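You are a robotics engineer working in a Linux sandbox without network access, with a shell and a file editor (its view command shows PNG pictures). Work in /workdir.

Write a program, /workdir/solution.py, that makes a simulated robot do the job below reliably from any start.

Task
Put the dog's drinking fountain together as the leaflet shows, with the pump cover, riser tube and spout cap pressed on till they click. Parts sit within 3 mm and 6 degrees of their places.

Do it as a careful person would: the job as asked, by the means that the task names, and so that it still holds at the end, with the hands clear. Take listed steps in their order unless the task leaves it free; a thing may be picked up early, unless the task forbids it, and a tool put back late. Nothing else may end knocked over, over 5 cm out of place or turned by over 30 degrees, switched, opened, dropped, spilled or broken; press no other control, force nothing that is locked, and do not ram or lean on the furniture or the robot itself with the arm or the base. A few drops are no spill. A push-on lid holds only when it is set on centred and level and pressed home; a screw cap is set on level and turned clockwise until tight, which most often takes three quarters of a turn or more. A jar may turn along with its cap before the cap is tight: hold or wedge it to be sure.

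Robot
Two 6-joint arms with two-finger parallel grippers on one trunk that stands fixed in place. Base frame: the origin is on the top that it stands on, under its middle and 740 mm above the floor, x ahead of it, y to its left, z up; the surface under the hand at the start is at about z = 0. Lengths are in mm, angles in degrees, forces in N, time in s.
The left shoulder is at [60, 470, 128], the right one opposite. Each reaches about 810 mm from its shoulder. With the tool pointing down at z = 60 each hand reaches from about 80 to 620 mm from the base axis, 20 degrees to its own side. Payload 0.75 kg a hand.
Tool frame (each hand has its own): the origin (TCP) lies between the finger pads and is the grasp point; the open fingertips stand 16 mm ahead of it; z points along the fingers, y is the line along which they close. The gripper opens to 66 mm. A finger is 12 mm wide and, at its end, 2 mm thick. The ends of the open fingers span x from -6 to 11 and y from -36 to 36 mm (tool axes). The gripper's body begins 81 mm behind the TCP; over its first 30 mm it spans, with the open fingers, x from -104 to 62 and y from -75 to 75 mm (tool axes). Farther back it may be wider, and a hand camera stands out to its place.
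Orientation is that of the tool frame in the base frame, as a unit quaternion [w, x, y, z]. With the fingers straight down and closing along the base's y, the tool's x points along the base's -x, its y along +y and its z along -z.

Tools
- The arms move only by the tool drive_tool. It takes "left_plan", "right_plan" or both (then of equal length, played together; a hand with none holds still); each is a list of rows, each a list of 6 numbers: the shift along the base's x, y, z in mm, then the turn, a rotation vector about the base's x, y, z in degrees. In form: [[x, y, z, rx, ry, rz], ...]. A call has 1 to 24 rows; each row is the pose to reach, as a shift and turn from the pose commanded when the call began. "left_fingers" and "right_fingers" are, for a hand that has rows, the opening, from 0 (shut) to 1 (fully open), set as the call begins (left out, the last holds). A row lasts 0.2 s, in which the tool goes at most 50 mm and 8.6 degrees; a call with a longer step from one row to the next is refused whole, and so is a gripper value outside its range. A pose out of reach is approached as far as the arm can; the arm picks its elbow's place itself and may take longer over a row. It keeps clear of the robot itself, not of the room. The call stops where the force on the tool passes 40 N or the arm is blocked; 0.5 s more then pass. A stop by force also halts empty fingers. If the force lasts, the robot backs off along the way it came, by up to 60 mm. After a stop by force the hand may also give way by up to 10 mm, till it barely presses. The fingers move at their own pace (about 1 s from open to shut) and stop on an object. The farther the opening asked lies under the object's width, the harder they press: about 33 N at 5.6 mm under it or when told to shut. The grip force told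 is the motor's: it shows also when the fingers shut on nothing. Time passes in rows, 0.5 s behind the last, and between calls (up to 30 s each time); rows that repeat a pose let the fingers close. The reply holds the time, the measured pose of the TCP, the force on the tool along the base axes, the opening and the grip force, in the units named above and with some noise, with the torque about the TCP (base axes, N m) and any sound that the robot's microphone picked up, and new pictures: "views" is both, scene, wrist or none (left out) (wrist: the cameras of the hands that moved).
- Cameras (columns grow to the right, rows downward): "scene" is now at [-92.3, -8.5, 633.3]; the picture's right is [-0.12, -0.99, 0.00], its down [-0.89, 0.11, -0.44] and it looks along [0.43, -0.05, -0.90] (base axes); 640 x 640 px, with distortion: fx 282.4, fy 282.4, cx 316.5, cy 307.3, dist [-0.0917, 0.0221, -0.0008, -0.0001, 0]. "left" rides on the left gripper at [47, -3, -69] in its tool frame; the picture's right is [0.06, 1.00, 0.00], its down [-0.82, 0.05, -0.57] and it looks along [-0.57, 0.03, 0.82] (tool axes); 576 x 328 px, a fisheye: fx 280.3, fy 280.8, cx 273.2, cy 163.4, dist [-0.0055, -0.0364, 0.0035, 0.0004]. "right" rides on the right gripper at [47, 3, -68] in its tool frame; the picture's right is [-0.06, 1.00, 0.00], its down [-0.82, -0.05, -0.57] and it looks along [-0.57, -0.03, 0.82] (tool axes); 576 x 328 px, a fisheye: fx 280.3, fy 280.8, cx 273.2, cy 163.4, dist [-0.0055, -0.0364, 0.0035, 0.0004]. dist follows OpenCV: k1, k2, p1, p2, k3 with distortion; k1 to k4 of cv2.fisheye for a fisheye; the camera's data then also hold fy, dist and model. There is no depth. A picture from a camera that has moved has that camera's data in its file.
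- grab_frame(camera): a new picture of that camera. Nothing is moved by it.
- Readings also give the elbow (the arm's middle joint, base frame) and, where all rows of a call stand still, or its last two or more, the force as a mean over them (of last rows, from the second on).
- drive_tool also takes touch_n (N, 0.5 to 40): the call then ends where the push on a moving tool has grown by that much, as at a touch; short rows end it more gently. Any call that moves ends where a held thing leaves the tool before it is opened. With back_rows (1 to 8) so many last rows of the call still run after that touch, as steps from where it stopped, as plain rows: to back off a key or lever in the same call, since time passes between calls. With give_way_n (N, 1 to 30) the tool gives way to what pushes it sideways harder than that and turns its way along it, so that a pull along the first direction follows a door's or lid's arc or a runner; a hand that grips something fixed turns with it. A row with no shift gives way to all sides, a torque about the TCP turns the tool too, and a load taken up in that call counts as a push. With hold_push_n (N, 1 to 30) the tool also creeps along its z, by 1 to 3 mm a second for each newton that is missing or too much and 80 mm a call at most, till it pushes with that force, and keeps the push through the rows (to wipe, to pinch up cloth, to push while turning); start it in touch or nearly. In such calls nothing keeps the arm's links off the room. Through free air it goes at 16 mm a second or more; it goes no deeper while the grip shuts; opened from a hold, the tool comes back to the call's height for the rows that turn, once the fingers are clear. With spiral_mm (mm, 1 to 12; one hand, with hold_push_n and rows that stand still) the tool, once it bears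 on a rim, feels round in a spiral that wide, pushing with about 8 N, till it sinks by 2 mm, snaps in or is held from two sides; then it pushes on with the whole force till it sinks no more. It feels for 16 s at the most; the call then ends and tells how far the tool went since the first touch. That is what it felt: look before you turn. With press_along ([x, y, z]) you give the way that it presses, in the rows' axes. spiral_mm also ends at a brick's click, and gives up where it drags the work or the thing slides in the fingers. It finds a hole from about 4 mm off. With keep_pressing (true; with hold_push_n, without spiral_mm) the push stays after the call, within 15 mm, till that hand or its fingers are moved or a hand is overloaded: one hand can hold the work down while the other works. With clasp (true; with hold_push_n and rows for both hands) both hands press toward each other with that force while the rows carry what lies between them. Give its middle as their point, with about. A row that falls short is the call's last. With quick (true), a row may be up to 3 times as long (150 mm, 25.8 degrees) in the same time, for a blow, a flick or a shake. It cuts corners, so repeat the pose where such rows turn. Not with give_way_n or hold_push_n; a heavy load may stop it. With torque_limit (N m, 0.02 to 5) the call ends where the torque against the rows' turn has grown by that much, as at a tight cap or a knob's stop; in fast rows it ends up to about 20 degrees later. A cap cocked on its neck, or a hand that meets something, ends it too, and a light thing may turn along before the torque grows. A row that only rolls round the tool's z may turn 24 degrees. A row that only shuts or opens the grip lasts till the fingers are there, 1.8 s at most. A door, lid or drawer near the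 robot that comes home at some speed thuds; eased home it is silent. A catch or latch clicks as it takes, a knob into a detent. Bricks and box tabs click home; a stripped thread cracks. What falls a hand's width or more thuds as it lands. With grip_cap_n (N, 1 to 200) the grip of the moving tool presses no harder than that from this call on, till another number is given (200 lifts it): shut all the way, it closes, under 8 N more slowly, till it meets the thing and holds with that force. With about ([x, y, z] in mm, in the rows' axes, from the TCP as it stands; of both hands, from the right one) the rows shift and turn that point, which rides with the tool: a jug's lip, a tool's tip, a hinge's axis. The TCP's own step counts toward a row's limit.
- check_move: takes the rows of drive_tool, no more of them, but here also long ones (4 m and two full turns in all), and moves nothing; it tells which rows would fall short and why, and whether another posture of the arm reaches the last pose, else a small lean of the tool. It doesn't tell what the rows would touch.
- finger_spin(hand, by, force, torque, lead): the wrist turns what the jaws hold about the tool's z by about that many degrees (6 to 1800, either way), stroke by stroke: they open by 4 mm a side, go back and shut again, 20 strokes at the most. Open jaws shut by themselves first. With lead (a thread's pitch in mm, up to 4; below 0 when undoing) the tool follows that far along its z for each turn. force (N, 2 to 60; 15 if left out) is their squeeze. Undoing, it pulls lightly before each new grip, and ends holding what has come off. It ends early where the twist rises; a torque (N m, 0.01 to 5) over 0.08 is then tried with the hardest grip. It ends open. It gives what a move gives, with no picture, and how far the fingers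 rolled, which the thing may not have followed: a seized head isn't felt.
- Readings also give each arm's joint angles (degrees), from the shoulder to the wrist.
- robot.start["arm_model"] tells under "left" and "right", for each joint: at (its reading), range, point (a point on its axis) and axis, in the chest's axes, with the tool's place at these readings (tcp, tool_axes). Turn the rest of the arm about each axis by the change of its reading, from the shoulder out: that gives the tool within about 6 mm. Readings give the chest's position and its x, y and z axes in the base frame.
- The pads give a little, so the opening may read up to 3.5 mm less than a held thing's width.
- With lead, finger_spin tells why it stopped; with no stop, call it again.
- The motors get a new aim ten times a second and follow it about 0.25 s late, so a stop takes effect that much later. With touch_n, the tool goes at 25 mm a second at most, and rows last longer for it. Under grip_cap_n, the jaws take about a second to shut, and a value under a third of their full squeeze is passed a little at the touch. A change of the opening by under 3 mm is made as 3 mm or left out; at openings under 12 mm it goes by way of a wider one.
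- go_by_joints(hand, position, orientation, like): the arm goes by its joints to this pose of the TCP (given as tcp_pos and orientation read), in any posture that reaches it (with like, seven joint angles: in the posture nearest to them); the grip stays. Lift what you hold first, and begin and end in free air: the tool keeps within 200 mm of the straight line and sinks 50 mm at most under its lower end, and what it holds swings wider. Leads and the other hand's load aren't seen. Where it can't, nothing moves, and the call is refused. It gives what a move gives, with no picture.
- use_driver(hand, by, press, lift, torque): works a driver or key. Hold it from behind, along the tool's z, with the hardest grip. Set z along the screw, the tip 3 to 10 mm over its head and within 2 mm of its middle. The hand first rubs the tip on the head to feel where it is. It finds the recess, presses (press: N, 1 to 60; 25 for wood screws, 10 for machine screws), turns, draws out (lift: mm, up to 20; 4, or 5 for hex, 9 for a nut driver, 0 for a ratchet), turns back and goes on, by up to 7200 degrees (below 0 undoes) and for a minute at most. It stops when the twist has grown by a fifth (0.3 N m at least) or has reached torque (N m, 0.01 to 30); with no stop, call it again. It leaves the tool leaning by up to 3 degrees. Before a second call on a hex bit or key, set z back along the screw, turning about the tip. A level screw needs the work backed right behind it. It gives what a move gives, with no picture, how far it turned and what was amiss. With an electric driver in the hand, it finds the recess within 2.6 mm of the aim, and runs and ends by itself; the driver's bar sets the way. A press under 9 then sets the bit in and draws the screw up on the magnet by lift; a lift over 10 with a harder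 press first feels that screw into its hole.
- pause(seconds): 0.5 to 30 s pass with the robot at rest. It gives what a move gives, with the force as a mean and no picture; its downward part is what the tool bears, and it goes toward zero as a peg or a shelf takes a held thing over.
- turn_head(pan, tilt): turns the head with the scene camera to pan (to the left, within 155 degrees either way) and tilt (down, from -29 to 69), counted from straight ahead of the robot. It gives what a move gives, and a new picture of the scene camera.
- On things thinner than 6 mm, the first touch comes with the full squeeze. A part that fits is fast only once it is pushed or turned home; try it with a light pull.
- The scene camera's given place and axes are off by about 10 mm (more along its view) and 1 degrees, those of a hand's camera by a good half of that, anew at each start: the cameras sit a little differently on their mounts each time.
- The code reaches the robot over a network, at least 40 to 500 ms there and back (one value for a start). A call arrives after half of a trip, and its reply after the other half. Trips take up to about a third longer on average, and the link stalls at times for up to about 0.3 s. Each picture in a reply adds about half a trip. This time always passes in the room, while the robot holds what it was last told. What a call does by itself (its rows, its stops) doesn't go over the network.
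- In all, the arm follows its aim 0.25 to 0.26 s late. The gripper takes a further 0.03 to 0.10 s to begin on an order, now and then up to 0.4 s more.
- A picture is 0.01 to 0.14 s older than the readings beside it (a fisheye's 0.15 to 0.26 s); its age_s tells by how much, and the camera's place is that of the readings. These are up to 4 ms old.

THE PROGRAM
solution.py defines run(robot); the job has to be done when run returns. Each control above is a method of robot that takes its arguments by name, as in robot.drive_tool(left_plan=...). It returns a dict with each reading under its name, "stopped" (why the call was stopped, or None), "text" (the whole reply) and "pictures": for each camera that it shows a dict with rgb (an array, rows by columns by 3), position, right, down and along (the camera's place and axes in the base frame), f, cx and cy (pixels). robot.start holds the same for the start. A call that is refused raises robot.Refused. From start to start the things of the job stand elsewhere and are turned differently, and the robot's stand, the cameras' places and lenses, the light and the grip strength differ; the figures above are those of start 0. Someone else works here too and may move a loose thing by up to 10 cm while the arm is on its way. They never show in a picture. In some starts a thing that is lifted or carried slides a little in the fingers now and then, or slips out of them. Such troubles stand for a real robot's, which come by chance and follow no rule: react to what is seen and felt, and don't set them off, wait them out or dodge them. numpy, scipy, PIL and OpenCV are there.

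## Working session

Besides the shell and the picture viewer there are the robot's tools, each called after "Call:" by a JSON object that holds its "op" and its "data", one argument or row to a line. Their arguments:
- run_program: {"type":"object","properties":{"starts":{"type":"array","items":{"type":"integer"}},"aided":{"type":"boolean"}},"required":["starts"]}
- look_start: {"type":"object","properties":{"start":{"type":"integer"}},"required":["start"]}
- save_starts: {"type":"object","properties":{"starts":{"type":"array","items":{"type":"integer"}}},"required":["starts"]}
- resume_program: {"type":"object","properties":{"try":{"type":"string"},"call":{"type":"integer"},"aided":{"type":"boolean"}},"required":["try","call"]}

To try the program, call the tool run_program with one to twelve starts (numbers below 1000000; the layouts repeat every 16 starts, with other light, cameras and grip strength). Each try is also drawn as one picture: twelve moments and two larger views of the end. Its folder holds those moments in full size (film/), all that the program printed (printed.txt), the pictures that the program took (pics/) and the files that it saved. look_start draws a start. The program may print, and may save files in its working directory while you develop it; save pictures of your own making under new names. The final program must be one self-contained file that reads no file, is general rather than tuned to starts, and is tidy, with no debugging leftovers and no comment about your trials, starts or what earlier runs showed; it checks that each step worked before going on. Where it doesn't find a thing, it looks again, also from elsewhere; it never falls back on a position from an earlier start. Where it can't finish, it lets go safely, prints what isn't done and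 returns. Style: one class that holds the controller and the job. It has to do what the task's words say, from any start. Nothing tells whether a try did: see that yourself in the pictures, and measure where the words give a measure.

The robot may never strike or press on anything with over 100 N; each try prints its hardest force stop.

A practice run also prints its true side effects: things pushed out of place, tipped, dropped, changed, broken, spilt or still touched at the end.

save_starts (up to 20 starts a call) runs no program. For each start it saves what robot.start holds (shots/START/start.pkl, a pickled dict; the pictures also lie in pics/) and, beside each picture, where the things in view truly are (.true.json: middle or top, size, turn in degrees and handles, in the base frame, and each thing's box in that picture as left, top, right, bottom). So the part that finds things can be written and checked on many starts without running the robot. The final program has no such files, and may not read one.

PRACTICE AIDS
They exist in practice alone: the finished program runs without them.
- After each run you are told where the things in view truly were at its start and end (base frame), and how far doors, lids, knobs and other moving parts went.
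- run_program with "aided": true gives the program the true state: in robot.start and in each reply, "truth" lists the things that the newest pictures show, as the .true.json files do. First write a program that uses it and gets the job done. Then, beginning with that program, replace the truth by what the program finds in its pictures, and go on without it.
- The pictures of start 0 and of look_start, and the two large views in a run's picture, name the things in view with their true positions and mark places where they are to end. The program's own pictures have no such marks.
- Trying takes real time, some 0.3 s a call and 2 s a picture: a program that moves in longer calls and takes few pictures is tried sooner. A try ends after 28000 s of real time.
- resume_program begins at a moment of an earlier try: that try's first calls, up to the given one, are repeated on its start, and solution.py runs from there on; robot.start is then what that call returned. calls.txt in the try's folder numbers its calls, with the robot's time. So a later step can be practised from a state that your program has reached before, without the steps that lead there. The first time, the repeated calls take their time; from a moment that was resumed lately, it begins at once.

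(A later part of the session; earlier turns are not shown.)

```bash
cd /workdir; cat src/f_job.py
```

```text
    # ---- looking for things

    def survey(self):
        """Take pictures of the whole table with both hands and the head."""
        shots = []
        for hand in HANDS:
            for numbers in SURVEY + [PARKING]:
                if self.things:
                    self.travel(hand, station(hand, *numbers))
                else:
                    self.swing(hand, station(hand, *numbers))
                if numbers is not PARKING:
                    shots.append(self.look(hand))
            self.parked[hand] = True
        return shots + [self.overview()]

    def map_table(self):
        shots = [self.shot(hand, self.robot.start) for hand in HANDS]
        for _ in range(2):
            shots += self.survey()
            self.build_map(shots)
            if self.find_all(BASIN):
                return
        raise Mishap("the basin is nowhere to be seen")

    def look_from_above(self):
        self.park(*HANDS)
        return [self.overview(pan, 60.0) for pan in (25.0, -25.0)]

    def inspect(self, step, place, reach):
        """Look closely for a step's part near a place, resting in any way, or at its seat."""
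        part, seat = step.part, self.seat_of(step)
        place = np.r_[place[:2], self.ground(place)]
        shots = self.look_at(place + 15 * UP, 180 + part.radius * part.wide, count=2)
        if not shots:
            return None
        poses = self.likely_rests(shots, part, place, reach)
        poses = poses[:10] + [pose for pose in poses[10:] if lean(pose) % 180 < 1]
        if aside(seat - place) < reach:
            poses += [upright(seat + share * step.depth * UP) for share in (0, 0.5, 1)]
        thing = self.identify(shots, part, poses)
        self.note("inspect", part, place, thing)
        self.recent += shots
        return thing

    def search(self, step):
        """Look for a step's part in ever more places, beginning where it was lost."""
        basin, tried, self.recent = self.find_all(BASIN)[0].position, [], []
        if self.lost_at is not None:
            yield self.inspect(step, self.lost_at, 50)
            if aside(self.lost_at - basin) < BASIN.radius + 40:
                yield self.inspect(step, basin, 84)
        for look_round in (self.look_from_above, self.survey):
            self.recent += look_round()
            for place, _ in self.candidates(self.recent, step.part, 3):
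                if all(aside(place - other) > 20 for other in tried):
                    tried.append(place)
                    yield self.inspect(step, place, 50)
        yield self.inspect(step, basin, 84)

    def find(self, step):
        """The loose part for a step: the one that came on the map last, unless one is lost."""
        loose = [thing for thing in self.find_all(step.part) if not thing.seated]
        if loose and self.lost_at is None:
            return loose[-1]
        thing = next(filter(None, self.search(step)), None)
        if thing is None:
            raise Mishap(f"the {step.part.name} is nowhere to be seen")
        self.lost_at = None
        return thing

    def give_up_on(self, thing, trouble):
        """Take a thing off the map, to be looked for anew."""
        self.forget(thing)
        self.lost_at = thing.position
        raise Mishap(f"the {thing.part.name} {trouble}")

    def check_fountain(self, shot):
        """Refine the fountain's place by a picture; it must be there if the picture should show it."""
        found = [self.observe(shot, thing) for thing in self.wide_parts() if self.shows(shot, thing)]
        if found and not any(found):
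            raise Mishap("the basin is not where it was")

    def trace_fountain(self):
        """Where the head sees the basin, by its rim and its blue wall."""
        self.park(*HANDS)
        shot, basin, shifts = self.overview(), self.find_all(BASIN)[0], level_shifts(150, 2.5)
        eye = self.eye(shot)
        wall = spin(2, np.arange(0, 360, 10))[:, :, 0] * 102.5 + 52 * UP
        wall = basin.position + wall[~hidden(RIM.profile, wall, eye[0] - basin.position)]
        blue = sample(shot.colours["blue"], project(shot.lens, (wall + shifts[:, None] - eye[0]) @ eye[1]))
        merit = outline_merit(shot, RIM, relative(eye, pose_of(basin)), [], shifts @ eye[1], 2.5)
        merit *= 1 + blue.mean(1) / 255
        self.note("trace", shifts[merit.argmax()], merit.max(), merit[aside(shifts) < 10].max())
        return basin.position + shifts[merit.argmax()]

    def view_fountain(self):
        """Measure the fountain from above with an empty hand.  Give the picture, if it shows the fountain."""
        hands, top = [hand for hand in HANDS if not self.load[hand]], self.wide_parts()[-1]
        for shot in self.look_at(top.position * [1, 1, 0] + 90 * UP, 220, hands):
            found = [seen for reach in (5.0, 12.0, 20.0) if (seen := self.sight(shot, top, reach, 1.0))]
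            best = max(found, key=lambda seen: seen.fit.support, default=None)
            if best and aside(best.level[0] - top.position) > 4:
                self.move(top, best.level[0])
            if sum(self.observe(shot, thing) for thing in self.wide_parts()):
                return shot
        return None

    def locate_fountain(self):
        """A hand's picture of the fountain, which is followed with the head if it has been moved."""
        basin = self.find_all(BASIN)[0]
        known, shot = basin.position, self.view_fountain()
        if shot is None:
            self.move(basin, self.trace_fountain())
            shot = self.view_fountain()
        if shot is None:
            self.move(basin, known)
            raise Mishap("the basin is nowhere to be seen")
        return shot

    def seat_of(self, step):
        if step.part is FILTER:
            return (self.find_all(TRAY)[0].position + self.pocket) * [1, 1, 0] + step.seat * UP
        return self.find_all(BASIN)[0].position + step.seat * UP

    # ---- handling a part

    def measure_load(self, hand, shot):
        """Measure how the held part sits in the fingers: as it was gripped, unless it has slid."""
        load, mount = self.load[hand], self.mount[hand]
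        screens, axes = self.screens(shot, load), np.eye(5)
        axes[:3, :3] = mount[1]
        firm, loose = [axes.T @ np.diag(np.array(spread) ** -2.0) @ axes
                       for spread in ([0.6, 0.3, 1.0, 0.5, 0.7], [2.5, 0.5, 5.0, 1.0, 5.0])]
        for reach in (4.0, 12.0):
            fit = fit_outline(shot, load.part, relative(mount, load.pose), screens, reach, loose, reach > 5)
            if fit and fit.support > 0.45 - 0.12 * load.part.rough:
                break
        else:
            self.note("load unseen", fit and (fit.support, fit.colour))
            if load.part.squeeze and not (fit and fit.colour > 0.3):
                self.lose(hand)
            return
        gripped = relative(mount, load.gripped)
        miss, weight = pose_change(gripped, fit.pose) + fit.offset, fit.root.T @ fit.root
        for trust in (firm, loose):
            change = np.linalg.solve(weight + trust, weight @ miss)
            if change @ trust @ miss < 20:
                break
        load.pose = compose(mount, changed(gripped, change))
        self.note("load", fit, change @ trust @ miss, trust is loose, relative(load.gripped, load.pose))

    def confirm(self, hand, thing):
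        """Look at a thing under the hand; take it off the map if it isn't there any more."""
        shot = self.look(hand)
        if self.shows(shot, thing) and not self.observe(shot, thing):
            self.give_up_on(thing, "is not where it was")

    def pick(self, thing, stance):
        hand, part = stance.hand, thing.part

        def grip():
            yaw = stance.yaw
            if 25 < lean(stance.pose) < 155:
                yaw += heading_of(thing.rotation[:, 2]) - heading_of(stance.pose[1][:, 2])
            return grip_pose(part, pose_of(thing), yaw, stance.tilt, stance.turning, stance.roll)

        self.set_fingers(hand, part.width + 24)
        self.travel(hand, raised(grip(), lift_off(part)))
        self.confirm(hand, thing)
        self.line(hand, raised(grip(), max(lift_off(part) - 18, 24)), 12)
        self.descend(hand, grip(), FINGERTIPS, 10, 0.5)
        self.confirm(hand, thing)
        self.descend(hand, grip(), FINGERTIPS, -1.0 if stance.turning else 0.5, 0.5)
        if self.miss(hand, grip(), FINGERTIPS)[2] > 4:
            self.blocked.append(self.tool(hand))
            raise Mishap(f"the hand does not get down to the {part.name}")
        self.set_fingers(hand, part.squeeze)
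        self.forget(thing)
        position, rotation = relative(self.tool(hand), pose_of(thing))
        self.note("grip", position - relative(grip(), pose_of(thing))[0], self.opening(hand))
        if abs(self.opening(hand) - part.width + 1.5) > 5:
            self.set_fingers(hand, part.width + 24)
            self.give_up_on(thing, "is not between the fingers")
        pose = position * [1, 0, 1], spin(1, np.degrees(np.arctan2(rotation[0, 2], rotation[2, 2])))
        self.load[hand] = SimpleNamespace(part=part, pose=pose, gripped=pose)
        self.line(hand, raised(self.tool(hand), 25), 10)
        self.measure_load(hand, self.look(hand))

    def holding_pose(self, stance, pose):
        """The tool pose that gives the held part this pose."""
        position, rotation = self.load[stance.hand].pose
        tool = facing(stance.yaw, stance.tilt)
        axis, wanted = tool @ rotation[:, 2], pose[1][:, 2]
        tool = turn(unit(np.cross(axis, wanted)) * angle_between(axis, wanted)) @ tool
        return pose[0] - tool @ position, tool

    def release(self, hand):
        """Stop pushing, open the fingers and lift the hand clear.  Tell where the part was let go."""
        self.relax(hand)
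        part, place = self.load[hand].part, self.load_pose(hand)[0]
        self.load[hand] = None
        self.set_fingers(hand, part.width + 14)
        self.line(hand, raised(self.tool(hand), lift_off(part)), 15)
        return place

    def put_down(self, stance):
        """Set the held part on the table.  One that doesn't stand upright may roll: it is looked for anew."""
        hand, load = stance.hand, self.load[stance.hand]
        self.travel(hand, raised(self.holding_pose(stance, stance.pose), 25))
        self.measure_load(hand, self.look(hand))
        self.descend(hand, self.holding_pose(stance, stance.pose), load.pose[0], -1.0, 2.0)
        place = self.release(hand)
        if lean(stance.pose) < 1:
            self.things.append(new_thing(load.part, upright(place * [1, 1, 0])))
            self.confirm(hand, self.things[-1])
        else:
            self.lost_at = place

    def slide_in(self, hand, step, pose):
        """Lower the held part into its place.  Tell how far above its seat it stays."""
        foot = self.load[hand].pose[0]
        self.line(hand, raised(pose, step.depth + 18), 10)
        self.note("begin", hand, step)
        self.descend(hand, pose, foot, step.depth + 3)
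        for _ in range(4):
            miss = self.miss(hand, pose, foot)
            if aside(miss) < 0.6 or miss[2] < step.depth:
                break
            self.nudge(hand, pose, foot, 0.5)
        self.note("aimed", hand, step)
        self.descend(hand, pose, foot, step.stop, 0.3)
        for _ in range(2):
            if self.miss(hand, pose, foot)[2] > min(step.guided - 0.5, step.stop + 5.5) and self.push(hand) > 7:
                self.note("down", hand, step)
                self.wiggle(hand, foot)
                self.descend(hand, pose, foot, step.stop, 1.0)
        self.note("down", hand, step)
        return self.miss(hand, pose, foot)[2]

    def insert(self, step, stance):
        """Bring the held part into its place and let go; one that clicks is pressed first."""
        hand, load = stance.hand, self.load[stance.hand]

        def hover(height):
            self.travel(hand, raised(self.holding_pose(stance, upright(self.seat_of(step))), height))
            shot = self.look(hand)
            self.measure_load(hand, shot)
            self.check_fountain(shot)
            shift, turned = relative(load.gripped, load.pose)
            if np.linalg.norm(shift + (turned[:, 2] - UP) * load.part.grip_height) > 7 or lean((0, turned)) > 10:
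                raise Mishap(f"the {load.part.name} has slid in the fingers")

        if entry_height(step) > step.depth + 40:
            hover(entry_height(step) + 4)
        for offset in ((0, 0, 0), (-1.5, 0, 0), (1.5, 0, 0), (0, 1.5, 0), (0, -1.5, 0)):
            hover(step.depth + 30)
            place = self.seat_of(step) + spin(2, stance.yaw) @ offset
            if self.slide_in(hand, step, self.holding_pose(stance, upright(place))) < step.guided:
                break
        else:
            self.blocked.append(self.tool(hand))
            raise Mishap(f"the {load.part.name} does not go in")
        if step.clicks:
            self.press(hand, load.pose[0], self.clicks_due(step))
        self.note("rests", hand, step)
        self.release(hand)

    def clicks_due(self, step):
        """How many push fits are home once this step is done."""
        return sum(other.clicks for other in STEPS[:self.done]) + step.clicks

    def touch_top(self, step, stance):
        """Push on the top of a part in its place with the fingertips.  Tell how high it stands."""
        hand, (opening, height) = stance.hand, step.pad
        rotation, tips = facing(stance.yaw, stance.tilt), FINGERTIPS + [0, 0, 3]
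        height += 4.7 * abs(np.sin(np.radians(stance.tilt)))
        pose = self.seat_of(step) + height * UP - rotation @ tips, rotation
        self.travel(hand, raised(pose, max(step.depth - step.stop, 16) + 12))
        self.set_fingers(hand, opening)
        self.descend(hand, pose, tips, 0, 0.5)
        above = self.miss(hand, pose, tips)[2]
        self.note("tips", self.miss(hand, pose, tips), self.push(hand))
        if above < min(step.guided, 6) and step.clicks:
            self.press(hand, tips, self.clicks_due(step))
        self.line(hand, raised(pose, max(step.depth - step.stop, 16) + 12), 15)
        self.set_fingers(hand, 66)
        return above

    def looks_seated(self, hand, step, thing):
        """Whether the hand's camera shows a thing near its seat at all, and whether exactly in it."""
        shot = self.look(hand)
        self.check_fountain(shot)
        thing.position, thing.rotation = upright(self.seat_of(step))
        seen = self.sight(shot, thing, 5.0, 2.0, least_colour=0)
        colour = colour_share(shot, step.part, relative(self.eye(shot), pose_of(thing)),
                              self.screens(shot, thing))
        self.note("placed", thing, seen, colour)
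        exact = (seen and aside(seen.level[0] - thing.position) < 3 and lean(seen.pose) < 3
                 and abs(seen.pose[0][2] - thing.position[2]) < 2)
        return bool(seen) or colour > 0.4, bool(exact)

    def settle(self, step, stance, thing):
        """Push a thing that was let go at its seat home, if need be.  Tell whether it is home."""
        there, exact = self.looks_seated(stance.hand, step, thing)
        if not step.clicks:
            return exact or (self.touch_top(step, stance) < 3 and self.looks_seated(stance.hand, step, thing)[0])
        for _ in range(2):
            if there and self.clicks < self.clicks_due(step):
                self.touch_top(step, stance)
        return self.clicks >= self.clicks_due(step)

    # ---- the job

    def fit_part(self, step):
        """Bring a step's part on by one carry.  Tell whether it is in its place now."""
        thing = self.find(step)
        if step.part is FILTER and not self.in_basin(thing.position):
            if not self.find_pocket(self.locate_fountain()):
                raise Mishap("no free pocket is to be seen in the tray")
        offset = np.linalg.norm(thing.position - self.seat_of(step))
        if offset < 4 and lean(pose_of(thing)) < 6 and not self.misplaced:
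            stance = min(self.seat_stances(step).values(), key=lambda stance: stance.cost)
            self.travel(stance.hand, raised(grip_pose(step.part, stance.pose, stance.yaw, stance.tilt),
                                            lift_off(step.part)))
        else:
            plan = self.plan(thing, step)
            self.note("plan", step.part.name, plan)
            self.pick(thing, plan.pick)
            if plan.relay:
                self.put_down(plan.put)
                return False
            self.insert(step, stance := plan.put)
            self.things.append(thing := new_thing(step.part, upright(self.seat_of(step))))
        self.misplaced = not self.settle(step, stance, thing)
        if self.misplaced:
            self.give_up_on(thing, "does not click" if step.clicks else "does not sit in its place")
        thing.seated, thing.expected = True, thing.position
        return True

    def empty_hands(self):
        """Put down on the table whatever is held."""
        for hand in HANDS:
            if load := self.load[hand]:
                self.measure_load(hand, self.look(hand))
                axis = load.pose[1][:, 2]
                angle = 5 * round(np.degrees(np.arctan2(-axis[0], -axis[2])) / 5) % 360
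                held = {(hand, angle): SimpleNamespace(cost=0.0)}
                plan = self.relay(STEPS[self.done], held, self.tool(hand)[0], 30 < angle < 330)
                if not np.isfinite(plan.cost):
                    raise Mishap(f"there is no room to put the {load.part.name} down")
                self.put_down(plan.put)

    def recover(self):
        """After a mishap: back off, find the fountain again, and empty the hands."""
        for hand in HANDS:
            if not self.parked[hand]:
                self.back_off(hand)
        self.locate_fountain()
        self.empty_hands()

    def do_step(self, step):
        troubled = False
        for _ in range(ATTEMPTS):
            try:
                if troubled:
                    self.recover()
                troubled = False
                if self.fit_part(step):
                    return
            except (Mishap, self.robot.Refused, np.linalg.LinAlgError) as mishap:
                print(f"Trouble with the {step.part.name}: {mishap}.")
                self.note("MISHAP", mishap)
                troubled = True
        raise Mishap(f"the {step.part.name} could not be fitted")

    def withdraw(self):
        """Let go of whatever is held, as low as can be, and take the hands away."""
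        try:
            self.empty_hands()
        except (Mishap, self.robot.Refused):
            for hand in HANDS:
                if self.load[hand]:
                    self.descend(hand, raised(self.tool(hand), -self.tool(hand)[0][2]), FINGERTIPS, 0)
                    self.release(hand)
        self.park(*HANDS)

    def run(self):
        try:
            if not self.things:
                self.map_table()
            for step in STEPS[self.done:]:
                self.note("state")
                self.do_step(step)
                self.done += 1
        except (Mishap, self.robot.Refused) as mishap:
            print(f"Giving up: {mishap}.")
        try:
            self.withdraw()
        except (Mishap, self.robot.Refused) as mishap:
            print(f"The hands are not clear: {mishap}.")
        left = [step.part.name for step in STEPS[self.done:]]
        print(f"Not fitted: {', '.join(left)}." if left else "The fountain is put together.")


def run(robot):
    FountainJob(robot).run()
```

```bash
cd /workdir; cat src/z_dev.py
```

```text
# ======================================================================= development only
import pickle, traceback, time as _time, os as _os
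np.set_printoptions(suppress=True, precision=1, linewidth=220)
_LOG = open("mylog.txt", "a")
_CALLS, _STEPS, _PAIRS, _RESUME = [], [], [], None
_PARTS = {p.name: p for p in (BASIN, PUMP, IMPELLER, COVER, FOAM, RISER, TRAY, FILTER, LID, CAP)}
_TRUE = dict(zip(_PARTS, ('fountain basin', 'fountain pump', 'pump impeller', 'pump cover', 'foam sleeve', 'riser tube', 'filter tray', 'carbon filter', 'steel lid', 'spout cap')))
_NOW, _WALL = {}, []


class _P(pickle.Pickler):
    def persistent_id(s, o): return o.name if isinstance(o, SimpleNamespace) and hasattr(o, "profile") else None


class _U(pickle.Unpickler):
    def persistent_load(s, n): return _PARTS[n]


def _say(*a):
    print(f"[{len(_CALLS)}]", *[round(float(x), 2) if isinstance(x, (float, np.floating)) else x for x in a], file=_LOG, flush=True)


class _Recorder:
    def __init__(s, robot):
        s._r, s.start, s.Refused = robot, robot.start, robot.Refused

    def __getattr__(s, name):
        def call(**kw):
            t0 = _time.time(); r = getattr(s._r, name)(**kw); _WALL.append(_time.time() - t0)
            _CALLS.append((name, kw, r))
            odd = {k: str(v)[:110] for k, v in r.items() if not k.startswith(("left_", "right_", "chest", "head ", "left joints", "right joints", "stops so")) and k not in ("text", "time_s", "truth", "pictures") and v}
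            if odd: _say("  !!", name, odd)
            for n in {t["name"] for t in r.get("truth") or []}:
                _NOW[n] = [np.r_[t["centre"][:2], t["foot_top_z"][0], t["tilt"]] for t in r["truth"] if t["name"] == n]
            return r
        return call


def _truth(job, part, near):
    """Truth and estimate, both from the basin's axis."""
    if _TRUE[part.name] not in _NOW or "fountain basin" not in _NOW: return np.full(4, np.nan)
    mine = near - job.find_all(BASIN)[0].position
    return min((t - np.r_[_NOW["fountain basin"][0][:2], 0, 0] for t in _NOW[_TRUE[part.name]]), key=lambda t: np.linalg.norm(t[:3] - mine))


def _pose_text(job, part, pose):
    mid = pose[0] + pose[1][:, 2] * part.height / 2
    t = _truth(job, part, mid); b = job.find_all(BASIN)[0].position
    return (part.name, "mid", mid, "lean", lean(pose), "head", heading_of(pose[1][:, 2]), "true", t + np.r_[b, 0])


def _note(self, tag, *a):
    if tag == "state":
        n = len(_CALLS) + (_RESUME[1] if _RESUME else 0)
        _P(open(f"state_{n}.pkl", "wb")).dump({k: v for k, v in self.__dict__.items() if k not in ("robot", "recent")}); _say("state", n, STEPS[self.done].part.name if self.done < 10 else ""); return
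    if tag == "step":
        _STEPS.append((len(_CALLS), *a)); load = self.load[a[0]]
        if load:
            pose = self.load_pose(a[0]); mid = compose(pose, upright(UP * load.part.height / 2))[0]; mid[2] = pose[0][2]
            _PAIRS.append(_truth(self, load.part, mid)[:3] - (mid - self.find_all(BASIN)[0].position))
        return
    if tag == "begin": _PAIRS.clear(); return
    if tag in ("aimed", "down", "rests"):
        hand, step = a; seat = self.seat_of(step); p = self.load_pose(hand)[0]; t = _truth(self, step.part, p); t[:3] -= seat - self.find_all(BASIN)[0].position
        a = (p - seat, "true", t, "Fz", self.push(hand)) + (("true-est", np.mean(_PAIRS, 0)) if tag == "aimed" and _PAIRS else ())
    if tag == "placed":
        thing, seen, colour = a; t = _truth(self, thing.part, thing.position); t[:3] -= thing.position - self.find_all(BASIN)[0].position
        a = (thing.part.name, *((seen.pose[0] - thing.position, "lean", lean(seen.pose), "sup", seen.fit.support) if seen else ("UNSEEN",)), "col", colour, "true", t)
    if tag == "observe":
        thing, seen, shot = a
        _STEPS.append((len(_CALLS), "observe", thing.part.name, thing.seated, seen and (seen.fit.support, seen.fit.length, seen.pose[0] - thing.position, seen.fit.colour)))
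        if seen and np.linalg.norm(seen.pose[0] - thing.position) < 3.5: return
        a = (thing.part.name, *((seen.fit.support, seen.pose[0] - thing.position) if seen else ("UNSEEN",)))
    if tag == "load" and a[1] < 6 and not a[2]: return
    if tag == "load": a = ("sup", a[0].support, "chi", a[1], "SLID" if a[2] else "", a[3][0], np.degrees(a[3][1][:2, 2]))
    if tag == "plan":
        p = a[1]; a = (a[0], p.pick.hand, "tilts", p.pick.tilt, p.put.tilt, "yaws", round(p.pick.yaw), round(p.put.yaw), "roll", p.pick.roll, "cost", p.cost, f"relay {p.put.pose[0]} lean {lean(p.put.pose):.0f}" if p.relay else "")
    if tag == "route":
        if a[0].gap > 14 and len(a[0].corners) == 2: return
        a = ("gap", a[0].gap, "corners", len(a[0].corners), [c[0] for c in a[0].corners])
    if tag == "guess":
        _STEPS.append((len(_CALLS), "guess", a[0], a[1], [(s.fit.support, s.fit.colour, s.fit.length) for s in a[2]])); return
    if tag == "inspect":
        g = sorted([(round(s[2], 1), round(lean(s[3])), round(heading_of(s[3][1][:, 2]))) for s in _STEPS if s[0] == len(_CALLS) and s[1] == "guess"], reverse=True)[:5]
        a = (a[1], *(_pose_text(self, a[0], pose_of(a[2])) if a[2] else (a[0].name, "NONE", "true", _truth(self, a[0], a[1]) + np.r_[self.find_all(BASIN)[0].position, 0])), str(g).replace("np.float64", ""))
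    if tag == "press": a += tuple(self.readings[h + "_force"] for h in HANDS if not self.parked[h])
    _say(tag, *a)


FountainJob.note = _note


def _MAIN(job):
    job.run()


def run(robot):
    rec = _Recorder(robot); t0 = _time.process_time()
    if _RESUME:
        job = FountainJob.__new__(FountainJob); job.__dict__.update(_U(open(f"/workdir/runs/{_RESUME[0]}/state_{_RESUME[1]}.pkl", "rb")).load()); job.robot, job.recent = rec, []
    else:
        job = FountainJob(rec)
    try:
        _MAIN(job)
    except Exception:
        traceback.print_exc(file=_LOG); print(traceback.format_exc()[-300:])
    _say("cpu", _time.process_time() - t0, "time", job.readings["time_s"])
    pickle.dump((dict(robot.start), _CALLS), open("log.pkl", "wb")); pickle.dump(_STEPS, open("steps.pkl", "wb")); pickle.dump(_WALL, open("wall.pkl", "wb"))
```

Call:
{"op": "run_program", "data": {
  "starts": [48,45,37,43],
  "aided": true
}}

```text
start 48: the program ran to its end; ended at 680 s after 532 calls; force stops 0; side effects: none; picture: runs/015_start48/film.png
truly, at the start (base frame, mm): fountain basin middle [284.0, -31.0, 52.0], turned -93.0 degrees; fountain pump middle [84.0, -21.0, 22.0], turned -89.0 degrees; pump impeller middle [110.0, 133.0, 16.0], turned 151.0 degrees; foam sleeve middle [449.0, 109.0, 15.0], turned 18.0 degrees; filter tray middle [491.0, 326.0, 12.0], turned 102.0 degrees; carbon filter middle [48.0, -130.0, 9.0], turned 98.0 degrees; carbon filter middle [450.0, -84.0, 9.0], turned -35.0 degrees; steel lid middle [286.0, -429.0, 10.0], turned 83.0 degrees; pump cover middle [358.0, -187.0, 16.0], turned -98.0 degrees; riser tube middle [421.0, -206.0, 37.0], turned -68.0 degrees; spout cap middle [111.0, 199.0, 13.0], turned 158.0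 degrees; leaflet middle [606.0, -49.0, 133.0], turned -89.0 degrees
truly, at the end (base frame, mm): fountain basin middle [284.0, -30.0, 52.0], turned -93.0 degrees; steel lid middle [283.0, -29.0, 110.0], turned 139.0 degrees; spout cap middle [283.0, -30.0, 140.0], turned 173.0 degrees
The fountain is put together.

start 45: the program ran to its end; ended at 965 s after 657 calls; force stops 0; side effects: none; picture: runs/015_start45/film.png
truly, at the start (base frame, mm): fountain basin middle [335.0, -40.0, 52.0], turned -90.0 degrees; fountain pump middle [159.0, 151.0, 22.0], turned 31.0 degrees; pump impeller middle [233.0, 250.0, 16.0], turned -96.0 degrees; foam sleeve middle [492.0, 146.0, 15.0], turned 92.0 degrees; filter tray middle [497.0, 364.0, 12.0], turned 99.0 degrees; carbon filter middle [151.0, -55.0, 9.0], turned -170.0 degrees; carbon filter middle [503.0, -52.0, 9.0], turned -177.0 degrees; steel lid middle [312.0, -353.0, 10.0], turned -4.0 degrees; pump cover middle [328.0, 188.0, 16.0], turned 3.0 degrees; riser tube middle [491.0, -120.0, 37.0], turned -72.0 degrees; spout cap middle [413.0, 126.0, 13.0], turned 162.0 degrees; leaflet middle [656.0, -23.0, 133.0], turned -91.0 degrees
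truly, at the end (base frame, mm): fountain basin middle [335.0, -40.0, 52.0], turned -90.0 degrees; steel lid middle [335.0, -40.0, 110.0], turned 26.0 degrees; riser tube middle [336.0, -40.0, 102.0], turned -87.0 degrees; spout cap middle [336.0, -40.0, 140.0], turned 36.0 degrees
Trouble with the filter tray: the filter tray slipped out of the fingers.
The fountain is put together.

start 37: the program ran to its end; ended at 774 s after 520 calls; force stops 0; side effects: none; picture: runs/015_start37/film.png
truly, at the start (base frame, mm): fountain basin middle [286.0, -91.0, 52.0], turned -88.0 degrees; fountain pump middle [103.0, -64.0, 22.0], turned -104.0 degrees; pump impeller middle [133.0, 36.0, 16.0], turned 72.0 degrees; foam sleeve middle [457.0, -26.0, 15.0], turned -98.0 degrees; filter tray middle [438.0, 323.0, 12.0], turned -141.0 degrees; carbon filter middle [411.0, -387.0, 9.0], turned -26.0 degrees; carbon filter middle [277.0, -304.0, 9.0], turned -29.0 degrees; steel lid middle [340.0, -549.0, 10.0], turned 1.0 degrees; pump cover middle [287.0, 135.0, 16.0], turned -162.0 degrees; riser tube middle [371.0, -325.0, 37.0], turned -98.0 degrees; spout cap middle [66.0, 226.0, 13.0], turned -73.0 degrees; leaflet middle [605.0, -73.0, 133.0], turned -90.0 degrees
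truly, at the end (base frame, mm): fountain basin middle [286.0, -90.0, 52.0], turned -88.0 degrees; steel lid middle [287.0, -90.0, 110.0], turned 31.0 degrees; riser tube middle [286.0, -90.0, 102.0], turned -62.0 degrees; spout cap middle [286.0, -90.0, 140.0], turned -98.0 degrees
The fountain is put together.

start 43: the program ran to its end; ended at 748 s after 495 calls; force stops 0; side effects: none; picture: runs/015_start43/film.png
truly, at the start (base frame, mm): fountain basin middle [270.0, -20.0, 52.0], turned -172.0 degrees; fountain pump middle [205.0, 271.0, 22.0], turned -106.0 degrees; pump impeller middle [89.0, 146.0, 16.0], turned 100.0 degrees; foam sleeve middle [471.0, 62.0, 15.0], turned 16.0 degrees; filter tray middle [426.0, 398.0, 12.0], turned -146.0 degrees; carbon filter middle [149.0, -294.0, 9.0], turned 166.0 degrees; carbon filter middle [501.0, -170.0, 9.0], turned -9.0 degrees; steel lid middle [333.0, -492.0, 10.0], turned 68.0 degrees; pump cover middle [462.0, -21.0, 16.0], turned -4.0 degrees; riser tube middle [431.0, -89.0, 37.0], turned -83.0 degrees; spout cap middle [353.0, 182.0, 13.0], turned -173.0 degrees; leaflet middle [650.0, -87.0, 133.0], turned -88.0 degrees
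truly, at the end (base frame, mm): fountain basin middle [270.0, -20.0, 52.0], turned -172.0 degrees; steel lid middle [270.0, -20.0, 110.0], turned 78.0 degrees; spout cap middle [270.0, -20.0, 140.0], turned 167.0 degrees
The fountain is put together.
```

```bash
cd /workdir; for s in 45 48; do echo "=== $s"; cut -c1-230 runs/015_start$s/mylog.txt; done
```

```text
=== 45
[30] state 30 pump
[30] plan pump left tilts 0.0 0.0 yaws 290 280 roll 0.0 cost 0.0 relay [136.  80.   0.] lean 0
[40] grip [-1.6  0.2 -0.1] 38.8
[42] load sup 0.86 chi 11.84 SLID [ -1.3   0.2 -16. ] [-0.2 -0.2]
[46] load sup 0.84 chi 12.43 SLID [ -1.    0.3 -16.2] [-0.4 -0.3]
[55] plan pump right tilts 0.0 0.0 yaws 80 55 roll 0.0 cost 0.0 
[76] grip [ 1.6 -0.2 -2.9] 39.1
[92] aimed [ 0.3  0.2 11.7] true [ 1.   1.  11.3  1. ] Fz 2.7 true-est [ 0.5  0.7 -0.2]
[96] down [-0.4 -0.2  0.3] true [0.  0.  0.3 0. ] Fz 5.2
[96] rests [-0.4 -0.2  0.3] true [0.  0.  0.3 0. ] Fz 5.2
[100] placed pump [ 0.  -0.2  0.4] lean 0.52 sup 0.77 col 0.83 true [0.  0.  0.3 0. ]
[100] state 100 impeller
[100] plan impeller left tilts 0.0 0.0 yaws 310 280 roll 0.0 cost 0.0 relay [136.  64.   0.] lean 0
[116] grip [-0.3 -0.7  0.1] 22.6
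[133] plan impeller right tilts 0.0 0.0 yaws 80 55 roll 0.0 cost 0.0 
[150] grip [ 0.  -0.4 -3.1] 22.6
[167] aimed [-0.4 -0.3 16.3] true [ 0.   1.  16.3  1. ] Fz -0.3 true-est [0.6 0.7 0.2]
[172] down [-0.   0.8  4.4] true [0.  1.  4.3 0. ] Fz 13.6
[172] rests [-0.   0.8  4.4] true [0.  1.  4.3 0. ] Fz 13.6
[176] placed impeller [1.7 0.7 1.4] lean 7.99 sup 0.59 col 0.94 true [0.  0.  0.3 0. ]
[190] tips [-0.4  0.   0.9] 8.4
[193] placed impeller [2.5 2.6 3.8] lean 11.63 sup 0.69 col 0.94 true [0.  1.  0.3 0. ]
[193] state 193 pump cover
[193] plan pump cover left tilts 10.0 10.0 yaws 315 300 roll 0.0 cost 1.67 
[210] grip [-0.2  0.8  0. ] 38.6
[225] aimed [0.3 0.5 4.7] true [0.  0.  3.3 1. ] Fz 2.7 true-est [ 0.4 -0.7 -1.4]
[231] down [ 0.4 -0.   2.7] true [ 1.  -1.   1.3  1. ] Fz 8.5
[232] press 8.0 [-0.2  0.9 -0.2] [-0.1  0.1  0.2] [7.1, -13.3, 12.4]
[233] press 12.0 [-0.2  1.  -0.2] [0.2 0.3 0.1] [-3.6, 6.4, 13.0]
[234]   !! drive_tool {'heard': 'snap'}
[234] press 16.0 [-0.3  1.6 -0.9] [0.3 0.3 0.2] [-1.0, 2.5, 18.5]
[235] rests [-0.3  1.4  1.8] true [0.  1.  0.3 1. ] Fz -0.2
[239] placed pump cover [-0.1  0.6  1.7] lean 0.01 sup 0.88 col 0.81 true [1.  0.  0.3 0. ]
[239] state 239 foam sleeve
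[239] plan foam sleeve left tilts 10.0 10.0 yaws 325 300 roll 0.0 cost 1.78 
[253]   !! drive_tool {'stopped': 'stopped in row 2 (left hand): the held thing left the tool; the commanded pose is now the measured one', 'stopped in row 2 (left hand)': 'the held thing left the tool; the commanded pose is now t
[253] grip [-0.2 -0.2  0.3] 54.5
[262] load sup 0.73 chi 6.42  [ 0.7 -0.1  0.6] [-0.8  0.1]
[269] aimed [ 0.2  0.3 50. ] true [ 0.  1. 49.  0.] Fz 2.8 true-est [ 0.1  0.5 -1. ]
[276] down [ 0.3 -0.2 32.8] true [ 0.  1. 32.  3.] Fz -0.4
[276] rests [ 0.3 -0.2 32.8] true [ 0.  1. 32.  3.] Fz -0.4
[280] placed foam sleeve [-0.  -0.2  0.8] lean 1.07 sup 0.85 col 0.73 true [1. 0. 0. 0.]
[280] state 280 riser tube
[280] plan riser tube right tilts 0.0 0.0 yaws 70 55 roll 0.0 cost 0.2 
[299] grip [ 0.3 -1.   0.5] 16.6
[301] route gap 56.17 corners 3 [array([ 496.9, -118.4,  123.7]), array([ 453.4, -222.9,  230.4]), array([340.9, -38.7, 221. ])]
[311] aimed [ 0.2  0.4 17. ] true [ 0.  0. 17.  1.] Fz 3.2 true-est [-0.2  0.1  0.1]
[319] down [0.4 0.3 1.1] true [0. 1. 1. 1.] Fz 8.3
[320] press 8.0 [-1.4 -1.4 -0.1] [ 0.   0.2 -0. ] [7.7, 10.9, 13.3]
[321]   !! drive_tool {'heard': 'snap'}
[321] press 12.0 [-0.6 -1.1 -1.3] [-0.1  0.2 -0. ] [-3.1, -4.2, 12.0]
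[322] rests [-0.4 -1.  -0.1] true [-1.  0.  0.  1.] Fz 4.2
[326] placed riser tube [-0.6 -1.3  2.6] lean 0.49 sup 0.92 col 0.69 true [ 0. -1.  0.  0.]
[326] state 326 filter tray
[326] plan filter tray left tilts 15.0 15.0 yaws 345 300 roll 0.0 cost 2.5 
[341] grip [-0.3 -0.  -0.1] 31.1
[342]   !! drive_tool {'stopped': 'stopped in row 5 (left hand): the held thing left the tool; the commanded pose is now the measured one', 'stopped in row 5 (left hand)': 'the held thing left the tool; the commanded pose is now t
[342] MISHAP the filter tray slipped out of the fingers
[360] inspect [501.4 362.8   0. ] filter tray mid [500.5 363.8  12. ] lean 0.0 head 0.0 true [498.8 364.1   0.    0. ] [((24.5), 0, 0)]
[360] plan filter tray left tilts 15.0 15.0 yaws 345 300 roll 0.0 cost 2.5 
[374] grip [-0.1 -0.  -0.4] 31.1
[387] aimed [-0.4 -0.3 66.8] true [ 0. -1. 66.  0.] Fz 2.9 true-est [ 0.7 -1.1 -1.7]
[407] down [ 0.3 -0.3  1. ] true [ 1. -1.  0.  0.] Fz 10.2
[407] rests [ 0.3 -0.3  1. ] true [ 1. -1.  0.  0.] Fz 10.2
[411] placed filter tray [-0.1 -0.   1.1] lean 0.18 sup 0.89 col 0.59 true [ 1. -1.  0.  0.]
[411] state 411 carbon filter
[418] pocket 53.0 360.0 220.0 0.77
[418] plan carbon filter right tilts 25.0 25.0 yaws 105 5 roll 0.0 cost 16.0 relay [ 504. -432.    0.] lean 0
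[419] route gap 20.03 corners 3 [array([334.5, -58.2, 230. ]), array([ 370.9, -288.4,  227.2]), array([509. , -57.3,  86.1])]
[433] grip [ 1.1 -0.3 -0.7] 49.9
[440] load sup 0.78 chi 1.24 SLID [ 0.1 -0.  -4.5] [-0.3  0.1]
[453] pocket 52.5 360.0 200.0 0.97
[453] plan carbon filter right tilts 5.0 5.0 yaws 5 45 roll 0.0 cost 1.7 
[466] grip [0.9 0.4 0.4] 49.8
[477] aimed [-0.5 -0.1 10.8] true [-0.1  0.9 10.   1. ] Fz 1.8 true-est [-0.1  0.8 -1.1]
[486] down [0.3 0.8 1.6] true [-0.1  0.9 -0.   0. ] Fz 8.2
[486] rests [0.3 0.8 1.6] true [-0.1  0.9 -0.   0. ] Fz 8.2
[490] placed carbon filter [-1.5  2.1  1.2] lean 0.77 sup 0.94 col 0.21 true [-1.   3.4 -0.   0. ]
[490] state 490 carbon filter
[493] pocket 231.75 300.0 38.46 1.81
[493] plan carbon filter right tilts 0.0 0.0 yaws 135 50 roll 0.0 cost 1.81 
[507] grip [ 0.3  0.  -0.8] 49.9
[522] aimed [0.3 0.1 9.4] true [1.  0.6 9.  0. ] Fz 1.9 true-est [ 0.3  0.3 -0.3]
[528] down [-0.3  0.5  2.4] true [-0.   0.6  1.   1. ] Fz 11.6
[528] rests [-0.3  0.5  2.4] true [-0.   0.6  1.   1. ] Fz 11.6
[532] placed carbon filter [ 1.  -1.1  0.3] lean 0.22 sup 0.87 col 0.5 true [ 1.8 -1.  -0.   0. ]
[532] state 532 steel lid
[532] plan steel lid right tilts 0.0 0.0 yaws 25 55 roll 0.0 cost 0.0 
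[545] grip [-1.2 -0.3  0.4] 41.4
[558] aimed [ 0.1 -0.4 41.8] true [ 1.   1.  39.7  1. ] Fz -4.4 true-est [ 0.7  1.  -2.6]
[569] down [ 0.3 -0.1  0.7] true [ 1.   1.  -0.3  0. ] Fz 5.9
[569] rests [ 0.3 -0.1  0.7] true [ 1.   1.  -0.3  0. ] Fz 5.9
[573] placed steel lid [-0.1 -0.6  1.1] lean 0.31 sup 0.94 col 1.0 true [ 0.   1.  -0.3  0. ]
[573] state 573 spout cap
[573] plan spout cap left tilts 0.0 0.0 yaws 20 280 roll 0.0 cost 1.11 relay [136.  80.   0.] lean 0
[590] grip [ 0.1  0.6 -0.3] 36.7
[607] plan spout cap right tilts 0.0 0.0 yaws 80 55 roll 0.0 cost 0.0 
[627] grip [-0.2 -0.4 -0.9] 36.8
[640] aimed [-0.1 -0.5 13. ] true [ 0.  0. 13.  0.] Fz 3.8 true-est [ 0.1  0.4 -0.2]
[647] down [0.2 0.1 1.4] true [0. 0. 1. 1.] Fz 8.6
[648] press 8.0 [-0.4 -0.4 -0.2] [-0.  0. -0.] [6.2, 9.2, 13.8]
[649] press 12.0 [-0.5 -0.4 -0.4] [ 0.2 -0.2 -0. ] [5.0, 8.9, 17.2]
[650]   !! drive_tool {'heard': 'snap'}
[650] press 16.0 [-0.4 -1.  -1.2] [ 0.1  0.2 -0. ] [-4.3, -7.3, 15.9]
[651] rests [-0.2 -0.9  0.3] true [0. 0. 0. 0.] Fz -1.9
[655] placed spout cap [-0.1 -1.1  1.6] lean 1.06 sup 0.81 col 0.91 true [1. 0. 0. 0.]
[657] cpu 43.88 time 964.6
=== 48
[29] state 29 pump
[29] plan pump right tilts 10.0 10.0 yaws 140 95 roll -15.0 cost 16.41 relay [  40. -256.    0.] lean 0
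[30] route gap 6.87 corners 3 [array([ 247.7, -469.2,  218.5]), array([147.1, -30.7, 158. ]), array([ 88.4, -18.4, 158. ])]
[43] grip [-0.1 -0.9 -2.7] 41.0
[45] load sup 0.46 chi 13.9 SLID [-0.4 -0.9  0.7] [0.  2.8]
[45] route gap 5.59 corners 4 [array([ 86.6, -20.1, 230. ]), array([145.1, -33.6, 230. ]), array([ 177.8, -186.1,  200.1]), array([  40.9, -255. ,  230. ])]
[51] load sup 0.81 chi 141.06 SLID [-0.3 -4.   1.8] [-0.4  7.6]
[63] plan pump right tilts 0.0 0.0 yaws 95 65 roll 0.0 cost 0.0 
[78] grip [-0.8  0.3 -1.7] 39.0
[96] aimed [ 0.3 -0.6 11.3] true [ 0.   0.  10.3  0. ] Fz 0.9 true-est [-0.3  0.4 -0.6]
[104] down [-0.4  0.9  1. ] true [-1.   1.   0.3  0. ] Fz 10.4
[104] rests [-0.4  0.9  1. ] true [-1.   1.   0.3  0. ] Fz 10.4
[108] placed pump [-0.5  0.3  0.4] lean 0.59 sup 0.8 col 0.88 true [-1.   1.   0.3  0. ]
[108] state 108 impeller
[108] plan impeller left tilts 5.0 5.0 yaws 280 295 roll 0.0 cost 0.83 
[124] grip [-0.4 -0.4 -0.2] 22.4
[143] aimed [ 0.1  0.7 19.8] true [ 0.   0.  17.3  1. ] Fz -1.8 true-est [-0.2 -0.8 -2.1]
[151] down [ 0.2 -0.8  1.8] true [ 0.  -1.   0.3  0. ] Fz 13.3
[151] rests [ 0.2 -0.8  1.8] true [ 0.  -1.   0.3  0. ] Fz 13.3
[155] placed impeller [-1.3 -1.8  6.1] lean 6.87 sup 0.76 col 1.0 true [ 0.  -1.   0.3  0. ]
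[169] tips [-0.4  0.8  0.7] 5.1
[172] placed impeller [-0.9 -2.4  4.2] lean 5.57 sup 0.66 col 1.0 true [ 0.  -1.   0.3  0. ]
[172] state 172 pump cover
[172] plan pump cover right tilts -10.0 -10.0 yaws 345 65 roll 0.0 cost 2.72 
[191] grip [-0.2 -0.1 -0.2] 38.7
[205] aimed [0.4 0.5 7.1] true [0.  1.  6.3 0. ] Fz 4.0 true-est [-0.4  0.5 -0.6]
[210] down [-0.  -0.   1.9] true [0.  0.  1.3 0. ] Fz 8.2
[211] press 8.0 [-0.2 -0.3 -0.1] [-0. -0. -0.] [6.8, 11.8, 11.7]
[212]   !! drive_tool {'heard': 'snap'}
[212] press 12.0 [-0.3 -0.7 -1.2] [-0.  -0.2  0. ] [4.5, 6.8, 15.5]
[213] rests [-0.3 -0.8  0.9] true [-1.   0.   0.3  0. ] Fz 0.0
[217] placed pump cover [ 0.  -0.8  1.4] lean 0.16 sup 0.84 col 1.0 true [0.  0.  0.3 0. ]
[217] state 217 foam sleeve
[217] plan foam sleeve left tilts 0.0 0.0 yaws 320 295 roll 0.0 cost 0.0 
[232]   !! drive_tool {'stopped': 'stopped in row 2 (left hand): the held thing left the tool; the commanded pose is now the measured one', 'stopped in row 2 (left hand)': 'the held thing left the tool; the commanded pose is now t
[232] grip [ 0.7 -1.   0.3] 54.7
[246] aimed [-0.3 -0.3 52.1] true [-1.  0. 51.  1.] Fz -1.0 true-est [-0.3  0.5 -1.3]
[251] down [-0.5  0.  32.6] true [-1.  0. 33.  4.] Fz 6.3
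[251] rests [-0.5  0.  32.6] true [-1.  0. 33.  4.] Fz 6.3
[255] placed foam sleeve [-0.4  0.4  0.9] lean 0.23 sup 0.92 col 0.88 true [-1.  0.  0.  0.]
[255] state 255 riser tube
[255] plan riser tube right tilts 0.0 0.0 yaws 35 65 roll 0.0 cost 0.0 
[275] grip [ 0.  -0.1 -0.8] 16.6
[289] aimed [-0.8 -0.  16.4] true [-1.  1. 16.  0.] Fz -2.4 true-est [-0.2  0.7 -0.6]
[299] down [0.2 0.7 1.7] true [0. 1. 1. 0.] Fz 11.9
[300] press 8.0 [0. 0. 0.] [0. 0. 0.] [3.3, 7.7, 13.8]
[301]   !! drive_tool {'heard': 'snap'}
[301] press 12.0 [-0.1 -0.4 -1.1] [ 0.2 -0.  -0. ] [3.0, 5.5, 15.8]
[302] rests [0.3 0.3 0.7] true [0. 0. 0. 0.] Fz 1.2
[306] placed riser tube [-0.1 -0.4  1.8] lean 0.3 sup 0.92 col 0.67 true [0. 0. 0. 0.]
[306] state 306 filter tray
[306] plan filter tray left tilts 5.0 5.0 yaws 340 295 roll 0.0 cost 0.83 
[322] grip [ 0.5 -0.7  0.2] 31.0
[334] aimed [-0.2  0.4 64.1] true [-1.  0. 63.  0.] Fz 5.0 true-est [-0.7 -0.3 -0.9]
[357] down [ 0.3 -1.   0.8] true [0. 0. 0. 0.] Fz 8.7
[357] rests [ 0.3 -1.   0.8] true [0. 0. 0. 0.] Fz 8.7
[361] placed filter tray [-0.1  0.4  0.7] lean 0.06 sup 0.91 col 0.83 true [-1.  1.  0.  0.]
[361] state 361 carbon filter
[369] pocket 58.5 360.0 200.0 0.53
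[369] plan carbon filter right tilts 0.0 0.0 yaws 70 60 roll 0.0 cost 0.67 
[370] route gap 29.62 corners 3 [array([266.6, -54. , 238.2]), array([  17.4, -270.4,  143.8]), array([  50. , -127.6,  230. ])]
[383] grip [-1.9 -0.3 -1. ] 50.2
[385] route gap 17.32 corners 3 [array([  49.8, -127.9,  230. ]), array([ 383.1, -159.4,  147.8]), array([316.3,  15.6, 149.5])]
[397] aimed [-0.2  0.  11.3] true [-0.7  1.  11.   0. ] Fz 2.5 true-est [-0.9  0.7 -0.7]
[401] down [-0.9  0.6  3.5] true [-1.7  1.   3.   0. ] Fz 8.1
[401] rests [-0.9  0.6  3.5] true [-1.7  1.   3.   0. ] Fz 8.1
[405] placed carbon filter [-0.3  0.7  0.8] lean 0.71 sup 0.92 col 0.5 true [-1.4  1.7 -0.   0. ]
[405] state 405 carbon filter
[408] pocket 237.75 200.0 10.45 0.5
[408] plan carbon filter right tilts 10.0 10.0 yaws 130 55 roll 0.0 cost 4.6 
[421] grip [-1.2  0.4 -0.2] 50.2
[433] aimed [ 0.3 -0.5 10.8] true [ 0.5  0.1 10.   0. ] Fz 4.1 true-est [ 0.2  0.3 -0.9]
[438] down [0.5 0.6 2.4] true [0.5 1.1 2.  0. ] Fz 16.2
[438] rests [0.5 0.6 2.4] true [0.5 1.1 2.  0. ] Fz 16.2
[442] placed carbon filter [ 1.3 -0.6  0.6] lean 0.67 sup 0.88 col 0.42 true [ 1.3  0.3 -0.   0. ]
[442] state 442 steel lid
[442] plan steel lid right tilts 0.0 0.0 yaws 10 65 roll 0.0 cost 0.0 
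[456] grip [-0.1  0.3 -1.2] 41.0
[469] aimed [ 0.2 -0.4 41.1] true [ 0.   1.  38.7  0. ] Fz 0.1 true-est [-0.2  1.4 -2.1]
[481] down [-0.2  0.3  1. ] true [ 0.   1.  -0.3  0. ] Fz 8.4
[481] rests [-0.2  0.3  1. ] true [ 0.   1.  -0.3  0. ] Fz 8.4
[485] placed steel lid [-0.4  0.1  1. ] lean 0.19 sup 0.92 col 1.0 true [ 0.   1.  -0.3  0. ]
[485] state 485 spout cap
[485] plan spout cap left tilts 5.0 5.0 yaws 280 295 roll 0.0 cost 0.83 
[502] grip [-0.4 -0.2 -1. ] 36.8
[515] aimed [ 0.1 -0.6 13.7] true [ 0.  0. 13.  0.] Fz 3.4 true-est [-0.3  0.5 -0.7]
[522] down [-0.2  0.2  1.7] true [-1.  1.  1.  1.] Fz 7.6
[523] press 8.0 [-0.5  0.9 -0.1] [-0.3 -0.2  0. ] [5.0, -9.9, 14.5]
[524]   !! drive_tool {'heard': 'snap'}
[524] press 12.0 [-0.7  1.6 -1.2] [-0.1 -0.2  0. ] [-2.7, 7.6, 11.7]
[525] rests [-0.7  1.6  0.7] true [-1.  1.  0.  1.] Fz 7.7
[529] placed spout cap [-0.3  1.1  0.8] lean 0.41 sup 0.74 col 0.84 true [-1.  0.  0.  0.]
[532] cpu 37.61 time 679.6
```

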